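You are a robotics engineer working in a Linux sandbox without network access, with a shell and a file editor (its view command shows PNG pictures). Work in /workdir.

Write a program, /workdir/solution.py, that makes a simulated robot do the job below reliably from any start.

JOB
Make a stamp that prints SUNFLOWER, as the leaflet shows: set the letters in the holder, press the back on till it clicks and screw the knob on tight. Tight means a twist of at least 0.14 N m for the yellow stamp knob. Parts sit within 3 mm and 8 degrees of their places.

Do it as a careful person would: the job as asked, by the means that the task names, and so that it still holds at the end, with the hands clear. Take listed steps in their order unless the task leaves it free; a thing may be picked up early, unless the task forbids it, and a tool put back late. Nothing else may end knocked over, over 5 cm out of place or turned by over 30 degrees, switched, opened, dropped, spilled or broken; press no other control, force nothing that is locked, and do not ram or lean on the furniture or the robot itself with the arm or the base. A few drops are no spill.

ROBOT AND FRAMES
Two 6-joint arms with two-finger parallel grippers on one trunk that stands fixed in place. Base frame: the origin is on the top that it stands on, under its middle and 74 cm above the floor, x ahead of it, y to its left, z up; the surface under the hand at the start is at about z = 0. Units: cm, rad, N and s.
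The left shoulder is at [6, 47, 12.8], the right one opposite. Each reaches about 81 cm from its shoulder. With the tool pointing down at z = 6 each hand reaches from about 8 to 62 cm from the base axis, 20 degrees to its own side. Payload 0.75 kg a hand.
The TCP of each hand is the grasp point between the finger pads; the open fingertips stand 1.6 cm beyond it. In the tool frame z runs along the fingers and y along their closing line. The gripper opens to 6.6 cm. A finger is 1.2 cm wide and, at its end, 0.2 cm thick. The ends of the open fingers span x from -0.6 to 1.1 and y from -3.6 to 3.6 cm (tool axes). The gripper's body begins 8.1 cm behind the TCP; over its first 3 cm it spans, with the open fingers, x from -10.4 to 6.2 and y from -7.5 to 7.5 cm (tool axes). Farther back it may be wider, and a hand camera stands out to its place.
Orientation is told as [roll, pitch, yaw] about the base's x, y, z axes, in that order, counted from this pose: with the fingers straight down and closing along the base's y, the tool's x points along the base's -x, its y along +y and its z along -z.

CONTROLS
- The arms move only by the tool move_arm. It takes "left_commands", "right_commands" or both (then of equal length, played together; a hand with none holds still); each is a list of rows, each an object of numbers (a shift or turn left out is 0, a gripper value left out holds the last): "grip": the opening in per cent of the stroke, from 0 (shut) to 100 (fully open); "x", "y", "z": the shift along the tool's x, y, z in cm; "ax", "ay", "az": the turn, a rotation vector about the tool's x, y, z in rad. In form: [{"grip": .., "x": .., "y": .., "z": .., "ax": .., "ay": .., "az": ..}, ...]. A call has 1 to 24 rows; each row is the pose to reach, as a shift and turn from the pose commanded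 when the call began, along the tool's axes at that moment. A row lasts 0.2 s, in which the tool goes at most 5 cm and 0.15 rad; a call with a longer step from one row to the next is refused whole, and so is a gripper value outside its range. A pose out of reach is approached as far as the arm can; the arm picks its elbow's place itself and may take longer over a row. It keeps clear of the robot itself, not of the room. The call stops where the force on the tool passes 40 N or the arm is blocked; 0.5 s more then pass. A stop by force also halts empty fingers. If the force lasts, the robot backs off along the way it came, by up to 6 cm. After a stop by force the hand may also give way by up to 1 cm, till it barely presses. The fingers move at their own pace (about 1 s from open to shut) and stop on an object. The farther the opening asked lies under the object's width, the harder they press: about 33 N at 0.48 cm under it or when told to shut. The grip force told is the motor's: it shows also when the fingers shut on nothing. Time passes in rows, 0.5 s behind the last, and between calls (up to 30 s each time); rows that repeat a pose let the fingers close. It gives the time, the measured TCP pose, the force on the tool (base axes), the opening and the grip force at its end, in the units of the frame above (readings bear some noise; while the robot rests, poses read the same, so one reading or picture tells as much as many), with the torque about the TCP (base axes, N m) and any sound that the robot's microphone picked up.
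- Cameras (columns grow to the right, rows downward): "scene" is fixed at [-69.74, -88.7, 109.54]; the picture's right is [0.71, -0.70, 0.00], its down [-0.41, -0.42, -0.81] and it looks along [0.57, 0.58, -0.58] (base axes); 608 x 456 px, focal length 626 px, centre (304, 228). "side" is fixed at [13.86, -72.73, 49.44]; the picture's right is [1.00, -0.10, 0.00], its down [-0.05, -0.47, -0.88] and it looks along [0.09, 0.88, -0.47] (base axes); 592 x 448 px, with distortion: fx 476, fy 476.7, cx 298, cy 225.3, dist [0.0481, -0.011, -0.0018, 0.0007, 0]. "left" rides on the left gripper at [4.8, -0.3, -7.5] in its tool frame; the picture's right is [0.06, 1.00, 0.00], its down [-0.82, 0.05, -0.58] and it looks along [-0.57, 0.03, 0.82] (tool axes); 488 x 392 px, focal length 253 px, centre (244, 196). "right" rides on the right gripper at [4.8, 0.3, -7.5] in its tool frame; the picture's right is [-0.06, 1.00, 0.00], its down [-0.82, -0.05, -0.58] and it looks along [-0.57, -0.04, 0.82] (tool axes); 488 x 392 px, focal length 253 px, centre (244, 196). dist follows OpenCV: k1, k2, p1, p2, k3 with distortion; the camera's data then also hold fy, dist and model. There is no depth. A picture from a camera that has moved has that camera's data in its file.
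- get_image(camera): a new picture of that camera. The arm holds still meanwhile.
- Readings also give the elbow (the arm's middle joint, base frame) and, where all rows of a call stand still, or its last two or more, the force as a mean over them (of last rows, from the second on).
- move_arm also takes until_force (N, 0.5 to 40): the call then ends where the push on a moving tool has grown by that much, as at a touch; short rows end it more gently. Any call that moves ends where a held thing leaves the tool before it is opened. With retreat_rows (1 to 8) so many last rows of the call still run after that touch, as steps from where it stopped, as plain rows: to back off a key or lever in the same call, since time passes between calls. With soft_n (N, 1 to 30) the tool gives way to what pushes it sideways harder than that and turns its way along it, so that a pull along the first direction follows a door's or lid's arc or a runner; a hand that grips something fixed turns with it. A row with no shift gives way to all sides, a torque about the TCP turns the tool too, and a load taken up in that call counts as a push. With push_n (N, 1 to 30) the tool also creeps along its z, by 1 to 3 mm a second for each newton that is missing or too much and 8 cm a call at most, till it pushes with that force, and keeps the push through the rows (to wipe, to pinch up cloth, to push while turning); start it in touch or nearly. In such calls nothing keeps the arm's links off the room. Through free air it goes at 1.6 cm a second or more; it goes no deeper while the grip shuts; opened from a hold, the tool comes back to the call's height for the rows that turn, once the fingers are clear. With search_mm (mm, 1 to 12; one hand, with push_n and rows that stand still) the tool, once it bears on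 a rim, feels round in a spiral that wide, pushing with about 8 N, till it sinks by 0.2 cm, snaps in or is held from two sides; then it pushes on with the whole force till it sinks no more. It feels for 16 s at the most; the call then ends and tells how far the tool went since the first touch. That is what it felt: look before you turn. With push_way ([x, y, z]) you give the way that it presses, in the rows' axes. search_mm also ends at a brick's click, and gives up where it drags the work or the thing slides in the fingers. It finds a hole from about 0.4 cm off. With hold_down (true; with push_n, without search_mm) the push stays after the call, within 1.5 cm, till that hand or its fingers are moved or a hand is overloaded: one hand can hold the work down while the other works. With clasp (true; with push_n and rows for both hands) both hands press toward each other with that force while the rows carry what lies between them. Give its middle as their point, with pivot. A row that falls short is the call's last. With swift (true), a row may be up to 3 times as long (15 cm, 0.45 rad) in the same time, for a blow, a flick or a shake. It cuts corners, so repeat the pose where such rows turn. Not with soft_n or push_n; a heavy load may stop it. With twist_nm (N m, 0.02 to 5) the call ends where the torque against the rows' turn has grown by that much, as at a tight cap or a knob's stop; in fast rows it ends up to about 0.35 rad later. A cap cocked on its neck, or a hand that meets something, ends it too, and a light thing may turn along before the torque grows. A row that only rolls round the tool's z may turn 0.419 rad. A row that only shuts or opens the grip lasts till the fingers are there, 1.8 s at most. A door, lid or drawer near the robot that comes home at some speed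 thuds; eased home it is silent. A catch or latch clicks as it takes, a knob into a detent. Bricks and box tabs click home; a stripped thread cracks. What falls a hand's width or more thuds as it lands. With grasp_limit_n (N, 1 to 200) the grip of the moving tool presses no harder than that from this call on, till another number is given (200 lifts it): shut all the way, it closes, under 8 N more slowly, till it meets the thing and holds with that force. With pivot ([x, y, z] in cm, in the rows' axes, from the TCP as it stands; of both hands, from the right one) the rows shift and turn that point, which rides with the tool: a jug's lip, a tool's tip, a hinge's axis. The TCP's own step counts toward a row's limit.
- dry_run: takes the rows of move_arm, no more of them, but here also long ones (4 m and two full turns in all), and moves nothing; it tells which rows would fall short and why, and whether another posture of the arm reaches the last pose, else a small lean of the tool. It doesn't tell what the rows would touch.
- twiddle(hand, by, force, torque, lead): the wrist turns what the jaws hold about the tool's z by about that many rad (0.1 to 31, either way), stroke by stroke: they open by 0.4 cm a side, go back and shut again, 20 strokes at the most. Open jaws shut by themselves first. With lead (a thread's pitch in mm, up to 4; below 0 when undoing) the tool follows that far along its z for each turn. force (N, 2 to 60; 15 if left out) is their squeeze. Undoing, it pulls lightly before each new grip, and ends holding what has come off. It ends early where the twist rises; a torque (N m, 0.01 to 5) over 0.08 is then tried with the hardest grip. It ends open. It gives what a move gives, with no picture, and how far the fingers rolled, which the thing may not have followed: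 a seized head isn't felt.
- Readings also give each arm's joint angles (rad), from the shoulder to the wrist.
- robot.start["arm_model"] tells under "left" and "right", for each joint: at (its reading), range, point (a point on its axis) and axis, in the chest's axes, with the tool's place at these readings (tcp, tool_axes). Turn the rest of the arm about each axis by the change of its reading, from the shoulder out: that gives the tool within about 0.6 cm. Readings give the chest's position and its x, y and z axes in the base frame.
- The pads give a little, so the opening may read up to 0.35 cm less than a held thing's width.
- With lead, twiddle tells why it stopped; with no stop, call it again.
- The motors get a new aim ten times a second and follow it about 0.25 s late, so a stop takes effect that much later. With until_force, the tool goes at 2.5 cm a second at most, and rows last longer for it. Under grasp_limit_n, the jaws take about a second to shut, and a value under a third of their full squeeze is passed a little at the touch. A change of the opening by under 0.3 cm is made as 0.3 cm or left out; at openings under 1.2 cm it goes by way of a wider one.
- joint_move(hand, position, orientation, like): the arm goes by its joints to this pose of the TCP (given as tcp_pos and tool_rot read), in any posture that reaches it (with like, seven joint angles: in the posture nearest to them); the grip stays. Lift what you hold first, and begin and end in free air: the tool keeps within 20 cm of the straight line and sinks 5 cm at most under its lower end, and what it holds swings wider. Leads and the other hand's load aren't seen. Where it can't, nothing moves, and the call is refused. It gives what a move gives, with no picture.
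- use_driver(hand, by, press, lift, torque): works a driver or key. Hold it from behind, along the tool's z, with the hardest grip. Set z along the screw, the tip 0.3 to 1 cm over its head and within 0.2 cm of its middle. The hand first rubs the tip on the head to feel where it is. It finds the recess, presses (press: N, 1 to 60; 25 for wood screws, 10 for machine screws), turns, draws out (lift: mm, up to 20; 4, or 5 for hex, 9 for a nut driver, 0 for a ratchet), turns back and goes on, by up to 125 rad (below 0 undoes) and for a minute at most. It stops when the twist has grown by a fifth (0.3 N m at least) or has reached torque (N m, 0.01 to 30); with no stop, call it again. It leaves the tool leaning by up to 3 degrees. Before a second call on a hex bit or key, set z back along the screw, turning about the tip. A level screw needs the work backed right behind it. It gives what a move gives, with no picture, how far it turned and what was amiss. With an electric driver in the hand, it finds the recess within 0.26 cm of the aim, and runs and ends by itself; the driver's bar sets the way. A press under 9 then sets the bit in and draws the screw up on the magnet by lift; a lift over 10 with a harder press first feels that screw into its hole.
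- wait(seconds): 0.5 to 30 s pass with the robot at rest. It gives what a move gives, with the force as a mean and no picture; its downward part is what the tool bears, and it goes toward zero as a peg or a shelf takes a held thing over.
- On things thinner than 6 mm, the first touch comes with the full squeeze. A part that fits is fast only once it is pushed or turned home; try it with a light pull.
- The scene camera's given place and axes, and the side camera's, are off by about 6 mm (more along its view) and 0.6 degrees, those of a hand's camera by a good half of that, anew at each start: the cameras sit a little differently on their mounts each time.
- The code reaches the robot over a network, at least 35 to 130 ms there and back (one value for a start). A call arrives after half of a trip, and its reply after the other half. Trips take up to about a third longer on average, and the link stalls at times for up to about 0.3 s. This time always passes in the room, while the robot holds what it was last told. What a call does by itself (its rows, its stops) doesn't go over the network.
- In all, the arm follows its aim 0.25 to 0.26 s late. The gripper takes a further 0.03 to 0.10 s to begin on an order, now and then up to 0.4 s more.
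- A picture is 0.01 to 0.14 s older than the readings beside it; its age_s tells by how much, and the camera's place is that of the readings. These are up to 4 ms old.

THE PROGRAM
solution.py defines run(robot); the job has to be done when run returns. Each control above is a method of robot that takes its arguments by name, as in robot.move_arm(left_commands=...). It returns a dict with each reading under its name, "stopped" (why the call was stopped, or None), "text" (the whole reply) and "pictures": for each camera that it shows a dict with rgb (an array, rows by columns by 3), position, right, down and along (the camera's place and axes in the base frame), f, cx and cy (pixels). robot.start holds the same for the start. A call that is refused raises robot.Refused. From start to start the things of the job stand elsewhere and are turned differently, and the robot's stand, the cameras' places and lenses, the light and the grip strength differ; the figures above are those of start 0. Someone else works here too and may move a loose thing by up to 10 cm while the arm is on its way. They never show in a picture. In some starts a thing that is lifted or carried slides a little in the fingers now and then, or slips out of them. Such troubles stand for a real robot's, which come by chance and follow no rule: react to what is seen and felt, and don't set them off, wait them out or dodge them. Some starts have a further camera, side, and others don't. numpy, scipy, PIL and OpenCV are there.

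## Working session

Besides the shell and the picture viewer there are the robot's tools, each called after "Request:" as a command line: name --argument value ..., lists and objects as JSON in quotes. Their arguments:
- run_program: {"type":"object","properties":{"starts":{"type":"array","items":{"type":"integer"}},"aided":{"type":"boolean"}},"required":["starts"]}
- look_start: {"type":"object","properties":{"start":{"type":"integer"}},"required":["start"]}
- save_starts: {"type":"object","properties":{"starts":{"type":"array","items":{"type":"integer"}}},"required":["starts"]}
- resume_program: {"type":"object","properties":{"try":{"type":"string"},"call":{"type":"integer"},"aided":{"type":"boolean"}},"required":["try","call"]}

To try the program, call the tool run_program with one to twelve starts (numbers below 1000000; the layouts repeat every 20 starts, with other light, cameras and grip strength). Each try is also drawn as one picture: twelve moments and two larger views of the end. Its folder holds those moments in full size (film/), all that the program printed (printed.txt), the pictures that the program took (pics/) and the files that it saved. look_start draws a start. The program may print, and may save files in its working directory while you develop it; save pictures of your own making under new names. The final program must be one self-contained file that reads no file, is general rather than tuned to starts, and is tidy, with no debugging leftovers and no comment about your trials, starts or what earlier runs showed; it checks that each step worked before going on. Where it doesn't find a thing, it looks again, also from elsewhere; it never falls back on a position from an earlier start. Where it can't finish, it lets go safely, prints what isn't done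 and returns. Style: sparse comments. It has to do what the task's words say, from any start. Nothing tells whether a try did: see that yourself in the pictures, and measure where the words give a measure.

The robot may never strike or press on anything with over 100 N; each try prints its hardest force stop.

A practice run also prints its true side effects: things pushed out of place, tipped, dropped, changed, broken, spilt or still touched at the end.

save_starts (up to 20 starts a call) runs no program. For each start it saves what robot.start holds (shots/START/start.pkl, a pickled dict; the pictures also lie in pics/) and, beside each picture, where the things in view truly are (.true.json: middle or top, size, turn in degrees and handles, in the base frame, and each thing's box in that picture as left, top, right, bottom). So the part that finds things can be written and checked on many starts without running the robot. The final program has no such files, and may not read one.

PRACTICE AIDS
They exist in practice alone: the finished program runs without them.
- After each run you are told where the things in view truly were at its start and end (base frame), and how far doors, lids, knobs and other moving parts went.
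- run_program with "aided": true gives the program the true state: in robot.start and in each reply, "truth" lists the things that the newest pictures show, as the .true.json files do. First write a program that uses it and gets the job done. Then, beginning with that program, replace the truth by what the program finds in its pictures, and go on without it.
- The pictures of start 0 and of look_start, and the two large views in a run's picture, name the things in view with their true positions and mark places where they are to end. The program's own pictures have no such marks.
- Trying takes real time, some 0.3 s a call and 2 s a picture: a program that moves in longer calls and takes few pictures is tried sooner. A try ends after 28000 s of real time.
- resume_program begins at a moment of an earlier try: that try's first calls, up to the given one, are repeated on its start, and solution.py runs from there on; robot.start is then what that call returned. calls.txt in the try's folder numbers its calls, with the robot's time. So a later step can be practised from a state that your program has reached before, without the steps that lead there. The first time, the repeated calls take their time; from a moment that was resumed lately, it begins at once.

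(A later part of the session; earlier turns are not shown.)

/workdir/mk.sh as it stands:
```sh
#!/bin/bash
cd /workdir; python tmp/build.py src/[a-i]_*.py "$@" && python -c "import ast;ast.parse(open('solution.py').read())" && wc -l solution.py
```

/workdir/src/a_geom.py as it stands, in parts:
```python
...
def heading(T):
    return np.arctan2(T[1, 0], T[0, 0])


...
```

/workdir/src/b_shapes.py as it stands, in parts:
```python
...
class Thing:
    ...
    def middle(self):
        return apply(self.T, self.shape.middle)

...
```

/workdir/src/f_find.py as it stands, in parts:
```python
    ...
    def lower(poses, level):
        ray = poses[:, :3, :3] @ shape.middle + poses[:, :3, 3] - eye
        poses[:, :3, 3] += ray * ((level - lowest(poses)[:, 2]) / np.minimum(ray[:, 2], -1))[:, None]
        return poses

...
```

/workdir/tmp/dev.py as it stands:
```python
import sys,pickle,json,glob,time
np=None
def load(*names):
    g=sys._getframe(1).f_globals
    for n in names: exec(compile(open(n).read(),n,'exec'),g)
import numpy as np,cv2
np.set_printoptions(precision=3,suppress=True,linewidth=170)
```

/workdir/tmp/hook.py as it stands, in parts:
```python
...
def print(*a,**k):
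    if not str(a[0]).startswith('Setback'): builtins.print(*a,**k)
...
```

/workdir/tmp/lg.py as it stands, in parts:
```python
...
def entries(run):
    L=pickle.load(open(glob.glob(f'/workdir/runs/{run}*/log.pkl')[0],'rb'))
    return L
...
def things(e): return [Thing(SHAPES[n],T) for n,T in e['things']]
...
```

```bash
cd /workdir; ./mk.sh tmp/hook.py; cat tmp/pl.py; echo ------; cat tmp/replay.py; echo ------; cat tmp/lg.py; echo -----; cat tmp/lo.sh; ls runs | tail -8
```

```text
2012 solution.py
from replay import *
def both(L,i):
    w,a=restore(L[i]); 
    o=next(e for e in L[i::-1] if e['side']!=a.side); b=restore(o)[1]; b.load=None
    w.arms=sorted([a,b],key=lambda x:x.side); return w
if __name__=='__main__':
    L=entries(sys.argv[1]); w=both(L,int(sys.argv[2])); want=sys.argv[3]
    np.set_printoptions(precision=2,suppress=True,linewidth=160)
    print([(label(p),p.middle().round(1).tolist()) for p in w.parts if not p.fitted])
    part=next(p for p in w.parts if label(p).lower().startswith(want.lower()) and len(label(p))<=max(2,len(want))); print(part.T,part.resting)
    G=GRASPS[part.shape]; tools=part.T@np.array([g.T for g in G])
    low=tools[...,2,:3]@HAND_POINTS.T+tools[...,2,3:]
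    us=(tools[...,2,2]<-0.45)&(low.min(1)>ground(tools[...,:3,3])-0.3)
    for i in np.nonzero(tools[:,2,2]<-0.45)[0]:
        c=[strain(a,tools[i:i+1])[0] for a in w.arms]
        print(i,us[i],round(low[i].min(),2),'z',tools[i,:3,2],np.array(c),np.array([clearance(w,a,tools[i],G[i].width+0.7,part) for a in w.arms]),'in part',G[i].T[:3,2],G[i].T[:3,1])
------
from lg import *
class Lens: pass
def restore(e,L=None):
    parts,armv,holder,*hk=pickle.loads(e['state'])
    w=World.__new__(World); w.rng=np.random.default_rng(0)
    w.board,w.holder,w.leaflet=Thing(BOARD,np.eye(4)),Thing(SHAPES[hk[0]] if hk else HOLDER,holder),Thing(LEAFLET,np.eye(4))
    w.parts,w.hints=[],[]; w.cells=corners(np.arange(-33,22,3),np.arange(-48,49,3),[2]); w.unseen=np.zeros(len(w.cells))
    a=Arm.__new__(Arm); vars(a).update(armv); a.load=None
    v=View(picture(e)); v.T=a.mount; v.fingers=fingers_at(inv(a.mount),STROKE); a.lens=v; a.window=np.ones(v.size[::-1],np.float32)
    for k,d,held in parts:
        p=Thing(SHAPES[k],None); vars(p).update(d); w.parts.append(p)
        if held: a.load=p
    w.arms=[a]; w.base=a.stand@inv(a.shoulder)
    return w,a
KIND={v:k for k,v in SHAPES.items()}
def label(p):
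    if p.shape is not PEG: return KIND[p.shape]
    l=list(GLYPHS)[p.ink.max(1).argmax()]; return l if p.reads(l) else l.lower()+'?'
def err(e,p):
    if e['B'] is None: return 0
    return min(norm(np.array(t['centre'])-e['B']-p.middle()) for n,t in e['truth'].items() if KIND[p.shape] in n)
SH={}
_refit=World.refit
def refit(s,v,p,*a):
    r=_refit(s,v,p,*a); SH[id(p)]=r[0]; return r
World.refit=refit
def replay(e):
    w,a=restore(e); old=list(w.parts); SH.clear(); v=w.look(a,picture(e)); return w,a,v,old
if __name__=='__main__':
    L=entries(sys.argv[1]); idx=[j for a in sys.argv[2:] for j in (range(*map(int,a.split('-'))) if '-' in a else [int(a)])]
    for i in idx:
        e=L[i]; w,a,v,old=replay(e)
        print(i,' '.join(f"{'+' if p not in old else ''}{label(p)}{'' if p.resting else '~'}{'*' if p is a.load else ''}:{SH.get(id(p),0):.2f}/{10*err(e,p):.0f}" for p in w.parts if id(p) in SH or p not in old),*[f'LOST {label(p)}:{SH.get(id(p),0):.2f}' for p in old if p not in w.parts])
        for p in w.parts:
            if p not in old and err(e,p)>.5: print('    FALSE',p.middle(),p.T[:3,2],p.heights().min(),[round(p.distance(t),2) for t in w.things()[:2]])
------
from dev import *
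load(*sorted(glob.glob('/workdir/src/[a-i]_*.py')))
SHAPES={'peg':PEG,'back':BACK,'knob':KNOB,'holder':HOLDER,'stamp':STAMP,'board':BOARD}
def entries(run):
    L=pickle.load(open(glob.glob(f'/workdir/runs/{run}*/log.pkl')[0],'rb'))
    return L
def picture(e):
    p=e['pic']; return dict(p,rgb=cv2.imdecode(p['rgb'],1)) if p['rgb'].ndim<3 else p
def mkview(e):
    v=View(picture(e)); v.T=e['T']; v.fingers=fingers_at(inv(e['mount']),e['w']); return v
def things(e): return [Thing(SHAPES[n],T) for n,T in e['things']]
def overlay(v,sc,show,S=2,gam=.75):
    im=cv2.resize((255*(v.rgb[...,::-1]/255)**gam).clip(0,255).astype(np.uint8),None,fx=S,fy=S,interpolation=cv2.INTER_CUBIC)
    for t in show:
        ed=visible_edges(v,t,sc,3. if t.shape.radius<8 else 5.)
        if not len(ed.points): continue
        m=find_marks(v,t,ed,2); r=misfit(v,t,m)[0]; uv=v.project(apply(t.T,ed.points))[0]
        for p,w,x in zip(uv,m.weight,r): cv2.circle(im,tuple(((p+.5)*S*8-4).astype(int)),9,(0,255,0) if w>.1 and abs(x)<1 else (0,0,255) if w>.1 else (255,0,255),-1,cv2.LINE_AA,3)
    return im
def grid(ims,cols,out='/workdir/tmp/a.png'):
    while len(ims)%cols: ims.append(ims[0]*0)
    cv2.imwrite(out,np.vstack([np.hstack(ims[i:i+cols]) for i in range(0,len(ims),cols)]))
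if __name__=='__main__':
    L=entries(sys.argv[1]); S=float(sys.argv[2]); ims=[]
    for a in sys.argv[4:]:
        e=L[int(a.rstrip('r'))]; v=mkview(e); sc=things(e)
        im=overlay(v,sc,[] if a[-1]=='r' else sc[1:],S)[:int(300*S)][::-1,::-1].copy(); cv2.putText(im,a,(5,15),0,.5,(0,0,255),1)
        for t,l in zip(sc[2:],e['labels']):
            uv,d=v.project(t.middle())
            if d>1 and v.inside(uv) and a[-1]!='r': cv2.putText(im,l,(int((488-uv[0])*S)+12,int((300-uv[1])*S)),0,.5,(0,255,255),1)
        ims.append(im)
    grid(ims,int(sys.argv[3]))
-----
#!/bin/bash
# run from to [width]
awk -v a=$2 -v b=$3 '{c=substr($2,2)+0; if (c>=a && c<=b) print}' /workdir/runs/$1/log.txt | cut -c1-${4:-200}
020_start3
021_start0
022_start3
022_start8
023_start24
023_start25
023_start33
023_start34
```

Request:
run_program --starts '[21,22,26,28,29,30,35,39]' --aided true

```text
start 21: the program ran to its end; ended at 688 s after 425 calls; force stops 0; side effects: none; picture: runs/024_start21/film.png
truly, at the start (base frame, cm): letter o peg middle [43.8, 3.4, 3.1], turned -107.0 degrees; letter f peg middle [38.4, 35.7, 3.1], turned 5.0 degrees; letter s peg middle [44.9, -16.6, 3.1], turned 125.0 degrees; letter w peg middle [37.5, -19.5, 3.1], turned 110.0 degrees; letter e peg middle [29.0, 17.1, 3.1], turned 127.0 degrees; letter r peg middle [21.6, 24.3, 3.1], turned 16.0 degrees; letter n peg middle [23.7, -21.1, 3.1], turned 0.0 degrees; letter l peg middle [28.9, -12.5, 3.1], turned 105.0 degrees; letter u peg middle [22.5, -5.7, 3.1], turned 59.0 degrees; stamp back middle [39.8, 14.8, 2.7], turned 87.0 degrees; yellow stamp knob middle [42.6, -10.1, 2.7], turned -76.0 degrees; letter y peg middle [33.5, -18.5, 3.3], turned -90.0 degrees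; letter holder middle [29.0, 3.0, 4.1], turned -90.0 degrees; stamp board middle [36.5, 3.0, 1.4], turned -90.0 degrees; letter a peg middle [33.5, 24.5, 3.3], turned -90.0 degrees; letter d peg middle [26.5, 29.0, 3.3], turned -90.0 degrees
truly, at the end (base frame, cm): letter o peg middle [29.0, 1.2, 3.4], turned -90.0 degrees; letter f peg middle [29.0, 4.7, 3.4], turned -90.0 degrees; letter s peg middle [29.0, 10.0, 3.4], turned 90.0 degrees; letter w peg middle [29.0, -0.5, 3.4], turned -90.0 degrees; letter e peg middle [29.0, -2.3, 3.4], turned -90.0 degrees; letter r peg middle [29.0, -4.0, 3.4], turned -90.0 degrees; letter n peg middle [29.0, 6.5, 3.4], turned 90.0 degrees; letter l peg middle [29.0, 3.0, 3.4], turned -90.0 degrees; letter u peg middle [29.0, 8.2, 3.4], turned -90.0 degrees; stamp back middle [29.0, 3.0, 6.6], turned 90.0 degrees; yellow stamp knob middle [29.0, 3.0, 8.5], turned 40.0 degrees; letter d peg middle [26.5, 29.0, 3.3], turned -90.0 degrees; letter a peg middle [33.5, 24.5, 3.3], turned -90.0 degrees; letter y peg middle [33.5, -18.5, 3.3], turned -90.0 degrees
t688 real1021 cpu55 looks104 []

start 22: the program ran to its end; ended at 678 s after 409 calls; force stops 0; side effects: none; picture: runs/024_start22/film.png
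truly, at the start (base frame, cm): letter o peg middle [35.8, 8.5, 3.1], turned -19.0 degrees; letter f peg middle [36.1, 35.7, 3.1], turned 36.0 degrees; letter s peg middle [36.8, -14.5, 3.1], turned -105.0 degrees; letter w peg middle [32.0, -29.1, 3.1], turned 56.0 degrees; letter e peg middle [30.3, 22.6, 3.1], turned 65.0 degrees; letter r peg middle [18.8, 19.8, 2.2], turned -45.0 degrees; letter n peg middle [30.3, -23.1, 3.1], turned -76.0 degrees; letter l peg middle [25.3, 12.5, 3.1], turned 163.0 degrees; letter u peg middle [23.8, -10.3, 3.1], turned 151.0 degrees; stamp back middle [44.5, -5.4, 2.0], turned 100.0 degrees; yellow stamp knob middle [46.0, 13.7, 2.7], turned -13.0 degrees; letter a peg middle [33.5, 24.5, 3.3], turned -90.0 degrees; letter holder middle [29.0, 3.0, 4.1], turned -90.0 degrees; letter y peg middle [33.5, -18.5, 3.3], turned -90.0 degrees; stamp board middle [36.5, 3.0, 1.4], turned -90.0 degrees; letter d peg middle [26.5, 29.0, 3.3], turned -90.0 degrees
truly, at the end (base frame, cm): letter o peg middle [29.0, 1.3, 3.4], turned -90.0 degrees; letter f peg middle [29.0, 4.8, 3.4], turned -90.0 degrees; letter s peg middle [29.1, 10.1, 3.4], turned -90.0 degrees; letter w peg middle [29.0, -0.4, 3.4], turned -90.0 degrees; letter e peg middle [29.0, -2.2, 3.4], turned -91.0 degrees; letter r peg middle [29.0, -3.9, 3.4], turned -90.0 degrees; letter n peg middle [29.0, 6.6, 3.4], turned -90.0 degrees; letter l peg middle [29.0, 3.1, 3.4], turned -90.0 degrees; letter u peg middle [29.0, 8.3, 3.4], turned -90.0 degrees; stamp back middle [29.0, 3.1, 6.6], turned 90.0 degrees; yellow stamp knob middle [29.0, 3.1, 8.5], turned 129.0 degrees; letter d peg middle [26.5, 29.0, 3.3], turned -90.0 degrees; letter a peg middle [33.5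, 24.5, 3.3], turned -90.0 degrees; letter y peg middle [33.5, -18.5, 3.3], turned -90.0 degrees
t678 real1018 cpu69 looks100 ['389:stopped in row 8 (left hand)']

start 26: the program ran to its end; ended at 725 s after 449 calls; force stops 0; side effects: none; picture: runs/024_start26/film.png
truly, at the start (base frame, cm): letter o peg middle [47.4, -11.9, 3.1], turned 98.0 degrees; letter f peg middle [33.6, 23.0, 3.1], turned 113.0 degrees; letter s peg middle [38.1, -15.9, 3.1], turned -154.0 degrees; letter w peg middle [36.1, -38.8, 3.1], turned -96.0 degrees; letter e peg middle [19.6, 2.7, 2.2], turned -70.0 degrees; letter r peg middle [22.3, -10.1, 3.1], turned 24.0 degrees; letter n peg middle [28.3, -36.4, 3.1], turned -144.0 degrees; letter l peg middle [17.0, -0.9, 2.2], turned -165.0 degrees; letter u peg middle [19.7, -16.5, 2.2], turned 174.0 degrees; stamp back middle [36.5, -0.4, 2.0], turned 89.0 degrees; yellow stamp knob middle [45.9, -19.6, 2.7], turned -64.0 degrees; letter y peg middle [33.5, -28.5, 3.3], turned -90.0 degrees; letter holder middle [29.0, -7.0, 4.1], turned -90.0 degrees; letter d peg middle [26.5, 19.0, 3.3], turned -90.0 degrees; stamp board middle [36.5, -7.0, 1.4], turned -90.0 degrees; letter a peg middle [33.5, 14.5, 3.3], turned -90.0 degrees
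truly, at the end (base frame, cm): letter o peg middle [29.0, -8.8, 3.4], turned 90.0 degrees; letter f peg middle [29.0, -5.3, 3.4], turned -91.0 degrees; letter s peg middle [29.0, 0.0, 3.4], turned -90.0 degrees; letter w peg middle [29.0, -10.5, 3.4], turned -90.0 degrees; letter e peg middle [29.0, -12.3, 3.4], turned -90.0 degrees; letter r peg middle [29.0, -14.0, 3.4], turned -90.0 degrees; letter n peg middle [29.0, -3.5, 3.4], turned -90.0 degrees; letter l peg middle [29.0, -7.0, 3.4], turned -90.0 degrees; letter u peg middle [29.0, -1.8, 3.4], turned -90.0 degrees; stamp back middle [29.0, -7.0, 6.6], turned 90.0 degrees; yellow stamp knob middle [29.0, -7.0, 8.5], turned 126.0 degrees; letter y peg middle [33.5, -28.5, 3.3], turned -90.0 degrees; letter d peg middle [26.5, 19.0, 3.3], turned -90.0 degrees; letter a peg middle [33.5, 14.5, 3.3], turned -90.0 degrees
t725 real1043 cpu59 looks108 []

start 28: the program ran to its end; ended at 796 s after 457 calls; force stops 0; side effects: none; picture: runs/024_start28/film.png
truly, at the start (base frame, cm): letter o peg middle [32.4, 25.8, 3.1], turned 19.0 degrees; letter f peg middle [33.5, 48.3, 3.1], turned -52.0 degrees; letter s peg middle [34.1, 5.9, 3.1], turned 8.0 degrees; letter w peg middle [36.0, -15.7, 3.1], turned 6.0 degrees; letter e peg middle [20.9, 28.8, 3.1], turned -18.0 degrees; letter r peg middle [16.8, 32.9, 2.2], turned 137.0 degrees; letter n peg middle [17.3, -2.8, 2.2], turned 165.0 degrees; letter l peg middle [15.5, 18.1, 0.8], turned -150.0 degrees; letter u peg middle [21.0, 3.8, 3.1], turned -113.0 degrees; stamp back middle [45.6, 21.7, 2.0], turned 64.0 degrees; yellow stamp knob middle [45.3, -3.8, 2.7], turned -145.0 degrees; letter y peg middle [33.5,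 -8.5, 3.3], turned -90.0 degrees; letter holder middle [29.0, 13.0, 4.1], turned -90.0 degrees; stamp board middle [36.5, 13.0, 1.4], turned -90.0 degrees; letter a peg middle [33.5, 34.5, 3.3], turned -90.0 degrees; letter d peg middle [26.5, 39.0, 3.3], turned -90.0 degrees
truly, at the end (base frame, cm): letter o peg middle [29.0, 11.3, 3.4], turned -90.0 degrees; letter f peg middle [29.0, 14.8, 3.4], turned -90.0 degrees; letter s peg middle [29.0, 20.0, 3.4], turned -90.0 degrees; letter w peg middle [29.0, 9.5, 3.4], turned -90.0 degrees; letter e peg middle [29.0, 7.7, 3.4], turned -90.0 degrees; letter r peg middle [29.0, 6.0, 3.4], turned -90.0 degrees; letter n peg middle [29.0, 16.5, 3.4], turned -90.0 degrees; letter l peg middle [29.0, 13.0, 3.4], turned -90.0 degrees; letter u peg middle [29.0, 18.3, 3.4], turned -90.0 degrees; stamp back middle [29.0, 13.0, 6.6], turned 90.0 degrees; yellow stamp knob middle [29.0, 13.0, 8.5], turned 43.0 degrees; letter d peg middle [26.5, 39.0, 3.3], turned -90.0 degrees; letter a peg middle [33.5, 34.5, 3.3], turned -90.0 degrees; letter holder middle [29.0, 13.0, 4.1], turned -90.0 degrees
t796 real1153 cpu90 looks119 ['298:stopped in row 6 (right hand']

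start 29: the program ran to its end; ended at 619 s after 385 calls; force stops 0; side effects: none; picture: runs/024_start29/film.png
truly, at the start (base frame, cm): letter o peg middle [31.7, 19.5, 3.1], turned 94.0 degrees; letter f peg middle [31.9, 30.3, 3.1], turned 82.0 degrees; letter s peg middle [34.0, -21.1, 3.1], turned -115.0 degrees; letter w peg middle [28.6, -31.4, 3.1], turned 165.0 degrees; letter e peg middle [11.7, -15.3, 2.2], turned 2.0 degrees; letter r peg middle [12.6, -3.0, 2.2], turned 81.0 degrees; letter n peg middle [19.3, -3.6, 3.1], turned -177.0 degrees; letter l peg middle [25.4, -27.7, 3.1], turned 148.0 degrees; letter u peg middle [17.7, 4.5, 3.1], turned -9.0 degrees; stamp back middle [37.8, -0.5, 2.0], turned 149.0 degrees; yellow stamp knob middle [35.5, -9.8, 2.7], turned -98.0 degrees; letter holder middle [24.0, -2.0, 4.1], turned -90.0 degrees; stamp board middle [31.5, -2.0, 1.4], turned -90.0 degrees; letter a peg middle [28.5, 19.5, 3.3], turned -90.0 degrees; letter y peg middle [28.5, -23.5, 3.3], turned -90.0 degrees; stamp leaflet middle [58.3, -2.0, 13.3], turned -90.0 degrees
truly, at the end (base frame, cm): letter o peg middle [24.0, -3.7, 3.4], turned -90.0 degrees; letter f peg middle [24.0, -0.2, 3.4], turned -89.0 degrees; letter s peg middle [24.0, 5.1, 3.4], turned -90.0 degrees; letter w peg middle [24.0, -5.4, 3.4], turned -91.0 degrees; letter e peg middle [24.0, -7.2, 3.4], turned -90.0 degrees; letter r peg middle [24.0, -9.0, 3.4], turned -90.0 degrees; letter n peg middle [24.0, 1.6, 3.4], turned 90.0 degrees; letter l peg middle [24.0, -2.0, 3.4], turned -91.0 degrees; letter u peg middle [24.0, 3.3, 3.4], turned -90.0 degrees; stamp back middle [24.0, -1.9, 6.6], turned -90.0 degrees; yellow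 stamp knob middle [24.0, -1.9, 8.5], turned 64.0 degrees; letter y peg middle [28.5, -23.5, 3.3], turned -90.0 degrees; letter d peg middle [21.5, 24.0, 3.3], turned -90.0 degrees; letter a peg middle [28.5, 19.5, 3.3], turned -90.0 degrees
t619 real918 cpu50 looks98 []

start 30: the program ran to its end; ended at 633 s after 395 calls; force stops 0; side effects: none; picture: runs/024_start30/film.png
truly, at the start (base frame, cm): letter o peg middle [34.1, 17.0, 3.1], turned -132.0 degrees; letter f peg middle [34.1, 38.9, 3.1], turned 93.0 degrees; letter s peg middle [43.8, -8.1, 3.1], turned 152.0 degrees; letter w peg middle [33.7, -24.3, 3.1], turned 113.0 degrees; letter e peg middle [22.4, -0.3, 3.1], turned -90.0 degrees; letter r peg middle [17.4, 9.7, 2.2], turned -18.0 degrees; letter n peg middle [25.4, 0.3, 3.1], turned -165.0 degrees; letter l peg middle [26.9, -21.2, 3.1], turned 73.0 degrees; letter u peg middle [19.2, -3.5, 2.2], turned 118.0 degrees; stamp back middle [45.8, 21.9, 2.0], turned 104.0 degrees; yellow stamp knob middle [37.3, 1.5, 2.7], turned -77.0 degrees; letter y peg middle [33.5, -13.5, 3.3], turned -90.0 degrees; letter holder middle [29.0, 8.0, 4.1], turned -90.0 degrees; letter a peg middle [33.5, 29.5, 3.3], turned -90.0 degrees; stamp board middle [36.5, 8.0, 1.4], turned -90.0 degrees; letter d peg middle [26.5, 34.0, 3.3], turned -90.0 degrees
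truly, at the end (base frame, cm): letter o peg middle [29.0, 6.3, 3.4], turned -90.0 degrees; letter f peg middle [29.0, 9.8, 3.4], turned -90.0 degrees; letter s peg middle [29.0, 15.1, 3.4], turned 90.0 degrees; letter w peg middle [29.0, 4.5, 3.4], turned -90.0 degrees; letter e peg middle [29.0, 2.8, 3.4], turned -90.0 degrees; letter r peg middle [29.0, 1.0, 3.4], turned -90.0 degrees; letter n peg middle [29.0, 11.6, 3.4], turned -90.0 degrees; letter l peg middle [29.0, 8.0, 3.4], turned -90.0 degrees; letter u peg middle [29.0, 13.3, 3.4], turned -90.0 degrees; stamp back middle [29.0, 8.0, 6.6], turned 90.0 degrees; yellow stamp knob middle [29.0, 8.0, 8.5], turned 87.0 degrees; letter d peg middle [26.5, 34.0, 3.3], turned -90.0 degrees; letter a peg middle [33.5, 29.5, 3.3], turned -90.0 degrees; letter y peg middle [33.5, -13.5, 3.3], turned -90.0 degrees
t632 real967 cpu69 looks96 ['348:it is not where it was seen']

start 35: the program ran to its end; ended at 674 s after 410 calls; force stops 0; side effects: none; picture: runs/024_start35/film.png
truly, at the start (base frame, cm): letter o peg middle [35.1, 14.5, 3.1], turned 70.0 degrees; letter f peg middle [32.4, 23.6, 3.1], turned -11.0 degrees; letter s peg middle [39.7, -19.2, 3.1], turned -28.0 degrees; letter w peg middle [30.5, -37.0, 3.1], turned 9.0 degrees; letter e peg middle [21.4, -14.3, 3.1], turned 88.0 degrees; letter r peg middle [12.1, 3.0, 2.2], turned -170.0 degrees; letter n peg middle [18.4, -7.5, 3.1], turned -128.0 degrees; letter l peg middle [12.6, -21.9, 2.2], turned 21.0 degrees; letter u peg middle [17.8, -1.9, 3.1], turned 22.0 degrees; stamp back middle [34.4, -6.1, 2.7], turned -88.0 degrees; yellow stamp knob middle [40.5, -5.9, 2.7], turned 24.0 degrees; letter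 y peg middle [28.5, -23.5, 3.3], turned -90.0 degrees; letter holder middle [24.0, -2.0, 4.1], turned -90.0 degrees; letter a peg middle [28.5, 19.5, 3.3], turned -90.0 degrees; stamp board middle [31.5, -2.0, 1.4], turned -90.0 degrees; letter d peg middle [21.5, 24.0, 3.3], turned -90.0 degrees
truly, at the end (base frame, cm): letter o peg middle [24.0, -3.7, 3.4], turned 90.0 degrees; letter f peg middle [24.0, -0.3, 3.4], turned -90.0 degrees; letter s peg middle [24.0, 5.0, 3.4], turned 90.0 degrees; letter w peg middle [24.0, -5.5, 3.4], turned -90.0 degrees; letter e peg middle [24.0, -7.3, 3.4], turned -90.0 degrees; letter r peg middle [24.0, -9.0, 3.4], turned -90.0 degrees; letter n peg middle [24.0, 1.5, 3.4], turned -90.0 degrees; letter l peg middle [24.0, -2.0, 3.4], turned -90.0 degrees; letter u peg middle [24.0, 3.2, 3.4], turned -90.0 degrees; stamp back middle [24.0, -2.0, 6.6], turned -90.0 degrees; yellow stamp knob middle [24.0, -2.0, 8.5], turned -141.0 degrees; letter y peg middle [28.5, -23.5, 3.3], turned -90.0 degrees; letter d peg middle [21.5, 24.0, 3.3], turned -90.0 degrees; letter a peg middle [28.5, 19.5, 3.3], turned -90.0 degrees
t674 real980 cpu63 looks103 ['466:it is not where it was seen']

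start 39: the program ran to its end; ended at 836 s after 515 calls; force stops 0; side effects: none; picture: runs/024_start39/film.png
truly, at the start (base frame, cm): letter o peg middle [36.5, -2.5, 3.1], turned 53.0 degrees; letter f peg middle [38.5, 41.3, 3.1], turned -121.0 degrees; letter s peg middle [33.4, 21.3, 3.1], turned -8.0 degrees; letter w peg middle [33.3, -21.6, 3.1], turned -60.0 degrees; letter e peg middle [23.1, 25.0, 3.1], turned -136.0 degrees; letter r peg middle [22.7, 19.1, 3.1], turned -156.0 degrees; letter n peg middle [16.7, -7.5, 2.2], turned 81.0 degrees; letter l peg middle [21.9, -5.6, 3.1], turned -90.0 degrees; letter u peg middle [27.9, -18.6, 3.1], turned 80.0 degrees; stamp back middle [43.6, 15.1, 2.0], turned -95.0 degrees; yellow stamp knob middle [44.9, -2.0, 2.7], turned -163.0 degrees; letter y peg middle [33.5, -8.5, 3.3], turned -90.0 degrees; letter holder middle [29.0, 13.0, 4.1], turned -90.0 degrees; stamp board middle [36.5, 13.0, 1.4], turned -90.0 degrees; letter a peg middle [33.5, 34.5, 3.3], turned -90.0 degrees; letter d peg middle [26.5, 39.0, 3.3], turned -90.0 degrees
truly, at the end (base frame, cm): letter o peg middle [29.0, 11.3, 3.4], turned 90.0 degrees; letter f peg middle [29.0, 14.8, 3.4], turned -90.0 degrees; letter s peg middle [29.0, 20.0, 3.4], turned -90.0 degrees; letter w peg middle [29.0, 9.5, 3.4], turned -90.0 degrees; letter e peg middle [29.0, 7.7, 3.4], turned -90.0 degrees; letter r peg middle [29.0, 6.0, 3.4], turned -90.0 degrees; letter n peg middle [29.0, 16.5, 3.4], turned -90.0 degrees; letter l peg middle [29.0, 13.0, 3.4], turned -91.0 degrees; letter u peg middle [29.0, 18.3, 3.4], turned -90.0 degrees; stamp back middle [29.0, 13.0, 6.6], turned -90.0 degrees; yellow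 stamp knob middle [29.0, 13.0, 8.5], turned 25.0 degrees; letter d peg middle [26.5, 39.0, 3.3], turned -90.0 degrees; letter a peg middle [33.5, 34.5, 3.3], turned -90.0 degrees; letter holder middle [29.0, 13.0, 4.1], turned -90.0 degrees; stamp board middle [36.5, 13.0, 1.4], turned -90.0 degrees
t836 real1275 cpu92 looks123 ['338:it does not go in']
```

```bash
cd /workdir; for r in 22 28 30 35 39; do echo == $r; n=$(grep -n SETBACK runs/024_start$r/log.txt | head -1 | cut -d: -f1); sed -n "$((n-7)),$((n+8))p" runs/024_start$r/log.txt | cut -c1-230; done
```

```text
== 22
 364.9 c218    felt [-0.9, 0.0, 9.6, 4.9, 3.0, -0.5] [-1.2, -2.4, 0.0]
 369.7 c222 look 60 r 1.2s 0.86/404 h115 mv [0.1, -0.1, 0.0] O:0.98/o1 F:1.00/f1 back~:0.97/1 W:0.97/w0 Y:0.93/y1 L:1.00/l1
 369.7 c222 >> set_letter 7
 369.7 c222 PLAN E [-6.18, 19.6, 3.05] up1.00 left pitch -15.31 cost 0.0 final 0.0s
 382.8 c227 look 61 l 0.4s 0.94/549 h0 mv [-0.1, 0.2, -0.3] E:0.94/e1 A:0.97/a1 D:0.95/d1
 385.5 c229 look 62 l 0.4s 0.92/524 h0 mv [-0.3, -0.2, 0.1] E:1.00/e0 A:0.99/a1
 389.2 c231    !! stopped in row 8 (left hand): the held thing left the tool; the commanded pose is now the measured one
 389.2 c231 SETBACK stopped in row 8 (left hand): the held thing left the tool; the commanded pose is now the measured one ['line', 'follow', 'order', 'order']
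 390.0 c232 >> set_letter 7
 390.0 c232 >> inspect l?
 393.4 c235 look 63 l 0.2s 0.99/83 h0 mv [-0.2, -1.3, -1.0]  LOST l?:0.32/a189
 393.4 c235 >> scan 8
 397.6 c237 look 64 l 0.8s 0.88/746 h44 mv [1.4, -0.0, 0.8] A:0.98/a1 F:1.00/f1 N:1.00/n1 S:0.98/s1 R:0.95/r1 D:0.98/d0 U:0.97/u1 +E:0.00/e1
 397.6 c237 PLAN E [-6.17, 19.49, 3.04] up1.00 left pitch -14.98 cost 0.0 final 0.0s
 403.2 c240 look 65 l 0.3s 0.95/570 h0 mv [-1.0, 1.2, 0.4] A:0.97/a1 D:0.89/d1 E:0.97/e1
 405.6 c242 look 66 l 0.3s 0.92/520 h0 mv [-0.2, -0.1, -0.4] A:0.99/a1 E:0.99/e1
== 28
 279.7 c150 look 44 r 0.4s 0.91/602 h26 mv [-0.3, 0.6, -1.3] knob:1.00/1 back~:0.92/1 l?:0.99/l1
 283.1 c152 look 45 r 0.3s 0.88/339 h0 mv [-0.3, 0.4, -0.4] knob:0.93/1 l?:0.98/l1
 288.5 c157 look 46 r 0.3s 0.92/566 h32 mv [0.9, -0.4, 0.2] knob:1.00/1 back~:0.92/1 l?*:0.99/l0
 288.5 c157    picked 1.36 [-0.7, 0.1, 0.3, 0.4, -15.3, 1.3]
 288.5 c157 >> put_down
 296.4 c160 look 47 r 0.4s 0.73/270 h135 mv [-0.1, -0.5, -1.2] D:0.94/d1 O:0.80/o1 F:1.00/f1 back~:0.94/1 l?*:0.87/l1
 298.5 c161    !! stopped in row 6 (right hand): the held thing left the tool; the commanded pose is now the measured one
 298.5 c161 SETBACK stopped in row 6 (right hand): the held thing left the tool; the commanded pose is now the measured one ['line', 'follow', 'order', 'order']
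 300.5 c163 >> set_letter 4
 300.5 c163 >> scan 8
 306.9 c166 look 48 r 0.5s 0.90/902 h92 mv [-0.7, -0.4, 2.1] O:0.91/o1 knob:0.92/1 back~:0.95/1 Y:0.97/y1 +L:0.00/l1
 306.9 c166 PLAN L [0.27, -9.33, 3.04] up1.00 left pitch -15.01 cost 0.0 final 0.0s
 322.0 c171 look 49 l 0.8s 0.90/623 h54 mv [-0.0, -0.2, 0.5] knob:1.00/1 L:0.92/l1
 325.1 c173 look 50 l 0.7s 0.83/477 h60 mv [0.0, -0.3, 0.1] knob:0.88/1 L:0.99/l1
 329.9 c177 look 51 l 0.6s 0.89/613 h27 mv [0.2, 0.6, -0.3] Y:1.00/y1 L*:0.85/l0
 329.9 c177    picked 1.4 [0.3, -0.1, -0.5, -8.4, 2.1, 3.2]
== 30
 321.8 c201    lower [-0.4, -0.3, 25.5, -1.8, -1.5, 1.1] [-2.0, -2.1, -1.4]
 326.6 c206    before [0.6, -0.9, 16.8, -4.8, -3.9, 1.3] [-1.8, -4.3, -1.2]
 332.1 c208    felt [0.1, -0.4, 10.2, -0.2, -4.6, -1.5] [-2.7, -4.1, -2.0]
 336.6 c212 look 58 r 0.8s 0.90/370 h142 mv [-0.4, 0.0, -0.3] D:0.76/d1 a?:0.79/a1 O:1.00/o1 F:1.00/f1 knob:0.98/1 L:1.00/l1 W:0.99/w1 S:1.00/s1 R:0.76/r1 N:1.00/n1 back~:0.65/1
 336.6 c212 >> set_letter 7
 336.6 c212 PLAN E [-14.49, -8.74, 3.03] up1.00 left pitch -14.58 cost 0.0 final 0.0s
 347.8 c216 look 59 l 1.1s 0.94/327 h115 mv [0.1, -0.3, -0.0] Y:0.93/y1 E:0.88/e1
 347.8 c216 SETBACK it is not where it was seen ['fetch', 'g', 'pick', 'recheck']
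 347.8 c216 >> set_letter 7
 347.8 c216 PLAN E [-14.1, -8.29, 3.04] up1.00 right pitch -15.13 cost 0.0 final 0.0s
 359.8 c220 look 60 r 0.5s 0.89/440 h113 mv [0.4, 0.2, 0.3] D:0.84/d1 a?:0.82/a1 knob:1.00/0 E:1.00/e0
 362.3 c222 look 61 r 0.5s 0.82/352 h97 mv [0.4, -0.0, -0.2] S:1.00/s1 E:0.99/e0
 366.6 c226 look 62 r 0.4s 0.86/350 h95 mv [-0.4, 0.5, 0.1] D:0.79/d1 knob:1.00/0 W:0.98/w1 E*:0.90/e0
 366.6 c226    picked 1.36 [0.7, 0.1, -1.4, 3.6, -19.8, -0.1]
 369.1 c228 look 63 r 0.5s 0.88/342 h90 mv [0.1, -0.2, 0.0] D:0.96/d1 a?:0.96/a1 knob:1.00/1 S:1.00/s1 R:0.84/r1 E*:0.88/e1 back~:0.76/1
 371.4 c230 look 64 r 0.8s 0.87/328 h103 mv [0.1, -0.4, -0.2] D:1.00/d1 a?:0.91/a1 knob:0.95/1 S:1.00/s1 R:0.68/r1 E*:0.93/e1 back~:0.53/1
== 35
 455.7 c281    bear 0 [-2.4, -3.2, 4.8, 0.16, 0.02, -0.01] [-7.53, 0.27, 7.4]
 458.6 c284 look 77 r 0.3s 0.90/506 h104 mv [0.1, 0.5, -0.0] D:0.96/d1 A:0.93/a1
 458.6 c284 >> screw_knob
 458.6 c284 >> start_knob
 458.6 c284 PLAN knob [9.04, -3.89, 2.64] up1.00 right pitch -0.02 cost 0.0 final 0.0s
 462.9 c287 look 78 r 0.2s 0.89/378 h0 mv [-0.6, 0.0, -1.0] knob:1.00/1
 465.8 c289 look 79 r 0.2s 0.90/357 h0 mv [-0.1, -0.3, -0.1]  LOST knob:0.00/69
 465.8 c289 SETBACK it is not where it was seen ['fetch', 'g', 'pick', 'recheck']
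 468.5 c290 >> screw_knob
 468.5 c290 >> scan 8
 471.2 c292 look 80 r 0.2s 0.91/704 h0 mv [1.2, 1.2, 0.1] Y:0.84/y1
 471.2 c292 >> scan 8
 475.0 c294 look 81 r 0.3s 0.89/698 h178 mv [0.1, -0.9, 0.4] Y:0.98/y1 +knob:0.00/1
 475.0 c294 >> start_knob
 475.0 c294 PLAN knob [9.44, 2.95, 2.64] up1.00 right pitch -15.0 cost 0.0 ('stop', [0.5, -7.7, 0.9], np.float64(1.0)) 1.3s
 481.6 c297 look 82 r 0.2s 0.89/327 h0 mv [-0.8, 0.2, -0.2] knob:1.00/1
== 39
 305.4 c182    lower [-0.3, 0.6, 26.0, 0.1, 0.9, 0.6] [3.5, -3.3, -1.2]
 309.9 c186    before [0.5, -0.2, 16.8, 2.8, -6.6, -1.5] [-0.3, -0.3, 0.7]
 319.0 c189    felt [0.6, -2.6, 13.5, -12.5, -10.0, -1.1] [2.5, -2.5, 3.1]
 321.0 c191 look 54 l 1.1s 0.89/318 h74 mv [0.3, 0.3, 0.0] F:0.97/f1 back~:1.00/1 W:0.78/w1 L*:0.98/l2 N:1.00/n1
 323.9 c193    lower [-0.2, 0.5, 25.7, 0.8, -4.2, -2.4] [0.4, -1.1, 2.0]
 329.1 c198    before [0.6, 0.4, 18.2, 3.5, 0.2, -0.8] [-2.6, 0.2, -1.5]
 338.2 c201    felt [1.8, -2.8, 13.2, -14.3, -11.9, -1.3] [2.6, -3.0, 1.9]
 338.2 c201 SETBACK it does not go in ['make', 'g', 'set_letter', 'insert_peg']
 341.1 c204 look 55 l 1.0s 0.87/334 h57 mv [-0.1, -0.6, -0.3] F:1.00/f1 back~:1.00/1 W:1.00/w1 knob:0.97/1 L*:0.96/l1
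 341.1 c204 >> put_down
 348.7 c206 look 56 l 0.3s 0.88/459 h0 mv [0.3, 0.4, 0.9] back~:1.00/1 knob:0.98/1 L*:0.96/l2
 351.6 c208 look 57 l 0.4s 0.89/296 h17 mv [-0.6, 0.4, 0.0] F:0.97/f1 back~:0.88/1 U:1.00/u1 L*:0.98/l1 N:1.00/n1
 357.0 c212 look 58 l 0.4s 0.85/408 h0 mv [0.3, -0.4, 0.1] back~:0.96/0 knob:0.80/1 L:0.96/l1
 357.0 c212 >> set_letter 4
 357.0 c212 PLAN L [-2.47, 0.83, 3.04] up1.00 left pitch -15.0 cost 0.0 final 0.0s
 360.1 c215 look 59 l 0.4s 0.91/405 h40 mv [-0.0, -0.3, -0.3] S:1.00/s1 back~:0.98/0 U:1.00/u1 L:0.94/l1
```

```bash
cd /workdir; tmp/lo.sh 024_start39 165 245 200
```

```text
 277.2 c166 look 49 l 0.6s 0.95/414 h0 mv [-0.5, -1.3, -0.2] Y:0.96/y1 L*:0.93/l1
 277.2 c166    picked 1.36 [0.6, 0.1, 0.9, 9.5, -0.0, -4.4]
 280.6 c168 look 50 l 1.0s 0.88/340 h53 mv [-0.9, 0.8, -0.9] F:1.00/f1 back~:1.00/1 knob:0.94/1 L*:0.93/l0
 284.0 c170 look 51 l 0.8s 0.88/342 h49 mv [0.1, 0.2, 0.4] F:0.98/f1 back~:1.00/1 knob:0.79/1 L*:0.87/l1 N:1.00/n1
 284.0 c170    lower [-0.2, 0.7, 45.8, 8.4, -3.2, -2.4] [0.5, -0.6, 0.8]
 286.7 c172 look 52 l 1.1s 0.87/312 h72 mv [0.1, 0.3, -0.2] F:0.97/f1 back~:1.00/1 L*:0.93/l2 N:1.00/n1
 288.7 c173    lower [0.5, -0.2, 26.5, -1.3, -2.0, 2.0] [-1.9, 3.5, -0.9]
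 292.3 c176    before [-0.0, 0.4, 17.2, 1.7, 0.2, -2.1] [-2.1, 2.2, -0.2]
 301.4 c179    felt [1.1, -2.7, 13.2, -12.6, -10.9, -3.5] [2.4, -3.2, 0.7]
 303.4 c181 look 53 l 1.0s 0.88/307 h76 mv [-0.4, -0.4, -0.0] F:0.94/f1 back~:1.00/1 W:0.82/w1 L*:0.98/l2 N:1.00/n1
 305.4 c182    lower [-0.3, 0.6, 26.0, 0.1, 0.9, 0.6] [3.5, -3.3, -1.2]
 309.9 c186    before [0.5, -0.2, 16.8, 2.8, -6.6, -1.5] [-0.3, -0.3, 0.7]
 319.0 c189    felt [0.6, -2.6, 13.5, -12.5, -10.0, -1.1] [2.5, -2.5, 3.1]
 321.0 c191 look 54 l 1.1s 0.89/318 h74 mv [0.3, 0.3, 0.0] F:0.97/f1 back~:1.00/1 W:0.78/w1 L*:0.98/l2 N:1.00/n1
 323.9 c193    lower [-0.2, 0.5, 25.7, 0.8, -4.2, -2.4] [0.4, -1.1, 2.0]
 329.1 c198    before [0.6, 0.4, 18.2, 3.5, 0.2, -0.8] [-2.6, 0.2, -1.5]
 338.2 c201    felt [1.8, -2.8, 13.2, -14.3, -11.9, -1.3] [2.6, -3.0, 1.9]
 338.2 c201 SETBACK it does not go in ['make', 'g', 'set_letter', 'insert_peg']
 341.1 c204 look 55 l 1.0s 0.87/334 h57 mv [-0.1, -0.6, -0.3] F:1.00/f1 back~:1.00/1 W:1.00/w1 knob:0.97/1 L*:0.96/l1
 341.1 c204 >> put_down
 348.7 c206 look 56 l 0.3s 0.88/459 h0 mv [0.3, 0.4, 0.9] back~:1.00/1 knob:0.98/1 L*:0.96/l2
 351.6 c208 look 57 l 0.4s 0.89/296 h17 mv [-0.6, 0.4, 0.0] F:0.97/f1 back~:0.88/1 U:1.00/u1 L*:0.98/l1 N:1.00/n1
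 357.0 c212 look 58 l 0.4s 0.85/408 h0 mv [0.3, -0.4, 0.1] back~:0.96/0 knob:0.80/1 L:0.96/l1
 357.0 c212 >> set_letter 4
 357.0 c212 PLAN L [-2.47, 0.83, 3.04] up1.00 left pitch -15.0 cost 0.0 final 0.0s
 360.1 c215 look 59 l 0.4s 0.91/405 h40 mv [-0.0, -0.3, -0.3] S:1.00/s1 back~:0.98/0 U:1.00/u1 L:0.94/l1
 362.9 c217 look 60 l 0.4s 0.83/250 h33 mv [-0.4, 0.2, -0.1] F:0.98/f1 back~:0.89/0 U:1.00/u1 L:0.92/l1 N:0.99/n1
 368.3 c222 look 61 l 0.3s 0.89/453 h21 mv [0.9, -0.5, -0.1] back~:1.00/0 knob:0.89/1 L*:0.85/l1
 368.3 c222    picked 1.36 [0.8, 0.0, -1.6, 3.2, -23.4, -1.1]
 373.0 c224 look 62 l 0.8s 0.91/351 h68 mv [-0.6, 0.2, -0.2] Y:0.94/y1 F:0.92/f1 back~:1.00/0 W:0.88/w1 L*:0.96/l1 N:1.00/n1
 376.2 c226 look 63 l 0.8s 0.91/334 h84 mv [0.2, -0.0, 0.3] Y:0.94/y1 F:0.99/f1 back~:1.00/0 W:0.83/w1 L*:0.99/l1 N:1.00/n1
 376.2 c226    lower [0.6, 1.1, 45.2, 4.4, -0.4, 0.6] [1.5, -0.8, 1.8]
 378.9 c228 look 64 l 0.8s 0.93/330 h103 mv [0.1, 0.5, -0.0] Y:1.00/y1 F:0.98/f1 back~:0.95/0 W:0.90/w1 L*:0.98/l2 N:1.00/n1
 382.4 c231    lower [0.4, 0.2, 26.1, 3.4, -3.9, -3.7] [2.7, -3.1, 0.7]
 387.6 c236    before [1.2, -0.4, 18.1, -1.5, -2.1, -3.6] [-2.9, 2.5, -1.1]
 396.7 c239    felt [-0.8, -1.0, 8.2, 1.7, 1.5, -3.2] [3.0, -3.3, -0.5]
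 401.2 c243 look 65 l 1.1s 0.91/376 h127 mv [-0.2, -0.4, -0.1] Y:0.75/y1 F:0.97/f1 back~:1.00/0 W:0.86/w1 L:0.99/l1 N:1.00/n1
 401.2 c243 >> set_letter 5
 401.2 c243 PLAN O [0.11, -15.63, 2.98] up1.00 left pitch -15.21 cost 0.0 final 0.0s
```

```bash
cd /workdir; cat > tmp/q1.py <<'E'
from lg import *
L=entries(sys.argv[1]); want=sys.argv[2]
np.set_printoptions(precision=2,suppress=True,linewidth=160)
for i in map(int,sys.argv[3:]):
    e=L[i]; sc=things(e)
    for t,l in zip(sc[2:],e['labels']):
        if l==want:
            tr=[v for n,v in e['truth'].items() if f'letter {want.lower()} ' in n or want in ('back','knob') and want in n][0]
            print(i,t.middle(),np.array(tr['centre'])-e['B'],'axis',t.T[:3,2],'head',np.degrees(heading(t.T)).round(1),{k:v for k,v in tr.items() if k in('turn','yaw','turn_deg','size')}, 'holder',sc[1].T[:3,3],np.array(e['truth']['letter holder']['centre'])-e['B'])
E
python tmp/q1.py 024_start39 L 50 51 52 53 54 55 63 64 65; python tmp/lg.py 024_start39 1.6 2 52 52r 54 64; sed -n '176,179p;186,189p;236,239p' runs/024_start39/texts.txt | cut -c1-200
```

```text
50 [-7.3  -0.02 10.33] [-7.3  0.  10.3] axis [0.   0.01 1.  ] head -0.2 {'size': [1.5, 1.5, 4.3], 'yaw': -90.0} holder [-7.46  0.05 -0.  ] [-7.5  0.1  4.1]
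51 [-7.46  0.1   7.93] [-7.5  0.1  8. ] axis [-0.   -0.01  1.  ] head -0.1 {'size': [1.5, 1.5, 4.3], 'yaw': -90.0} holder [-7.46  0.05 -0.  ] [-7.5  0.1  4.1]
52 [-7.53 -0.04  5.93] [-7.5  0.1  6. ] axis [0.   0.02 1.  ] head -0.4 {'size': [1.5, 1.5, 4.3], 'yaw': -90.0} holder [-7.45  0.03 -0.  ] [-7.5  0.1  4.1]
53 [-7.45 -0.07  6.07] [-7.5  0.1  6.1] axis [ 0. -0.  1.] head -0.6 {'size': [1.5, 1.5, 4.3], 'yaw': -90.0} holder [-7.45  0.02 -0.  ] [-7.5  0.1  4.1]
54 [-7.36  0.04  6.11] [-7.4  0.2  6.2] axis [-0.  0.  1.] head -0.2 {'size': [1.5, 1.5, 4.3], 'yaw': -90.0} holder [-7.45  0.03 -0.  ] [-7.5  0.1  4.1]
55 [-7.17 -0.06 10.26] [-7.2  0.  10.3] axis [-0.02 -0.01  1.  ] head -0.1 {'size': [1.5, 1.5, 4.3], 'yaw': -90.0} holder [-7.46  0.05 -0.  ] [-7.5  0.   4.1]
63 [-7.37  0.12  7.87] [-7.4  0.2  7.9] axis [ 0. -0.  1.] head -0.0 {'size': [1.5, 1.5, 4.3], 'yaw': -90.0} holder [-7.46  0.02 -0.  ] [-7.5  0.   4.1]
64 [-7.55 -0.    5.89] [-7.6  0.1  6. ] axis [0.01 0.02 1.  ] head -0.3 {'size': [1.5, 1.5, 4.3], 'yaw': -90.0} holder [-7.45  0.02 -0.  ] [-7.5  0.   4.1]
65 [-7.47  0.07  3.37] [-7.5  0.1  3.4] axis [ 0. -0.  1.] head -0.7 {'size': [1.5, 1.5, 4.3], 'yaw': -90.0} holder [-7.47  0.04 -0.  ] [-7.5  0.   4.1]
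176 move_arm left {'left_commands': 1} [28.7, 13.15, 7.16] [-2.1, 2.2, -0.2] [-0.03, -0.03, 0.04] 1.36 time: 292.3
177 move_arm left {'left_commands': 8} [28.78, 12.97, 6.75] [-1.3, 1.2, 8.5] [0.08, 0.05, -0.05] 1.36 time: 294.5
178 move_arm left {'left_commands': 14} [28.81, 12.95, 6.76] [3.3, -2.7, 0.5] [-0.02, 0.02, -0.03] 1.36 time: 298.0
179 move_arm left {'left_commands': 14} [28.72, 12.88, 6.74] [2.4, -3.2, 0.7] [-0.02, 0.01, -0.02] 1.36 time: 301.4
186 move_arm left {'left_commands': 1} [28.75, 13.14, 7.1] [-0.3, -0.3, 0.7] [0.0, 0.03, 0.04] 1.36 time: 309.9
187 move_arm left {'left_commands': 8} [28.82, 12.99, 6.74] [-0.6, 0.3, 10.6] [0.04, 0.05, -0.07] 1.36 time: 312.1
188 move_arm left {'left_commands': 14} [28.84, 12.84, 6.76] [1.1, -4.2, 0.4] [-0.09, 0.01, 0.0] 1.36 time: 315.5
189 move_arm left {'left_commands': 14} [28.7, 12.94, 6.77] [2.5, -2.5, 3.1] [0.01, 0.03, -0.05] 1.36 time: 319.0
236 move_arm left {'left_commands': 1} [29.11, 12.84, 7.73] [-2.9, 2.5, -1.1] [0.03, 0.02, 0.01] 1.36 time: 387.6
237 move_arm left {'left_commands': 8} [29.13, 12.68, 7.15] [-1.4, 1.3, 13.8] [0.28, 0.12, -0.01] 1.36 time: 389.9
238 move_arm left {'left_commands': 14} [29.08, 12.79, 7.17] [2.9, -3.7, 0.1] [0.05, 0.03, -0.01] 1.36 time: 393.3
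239 move_arm left {'left_commands': 14} [28.92, 12.78, 6.75] [3.0, -3.3, -0.5] [0.07, 0.08, 0.02] 1.36 time: 396.7
```

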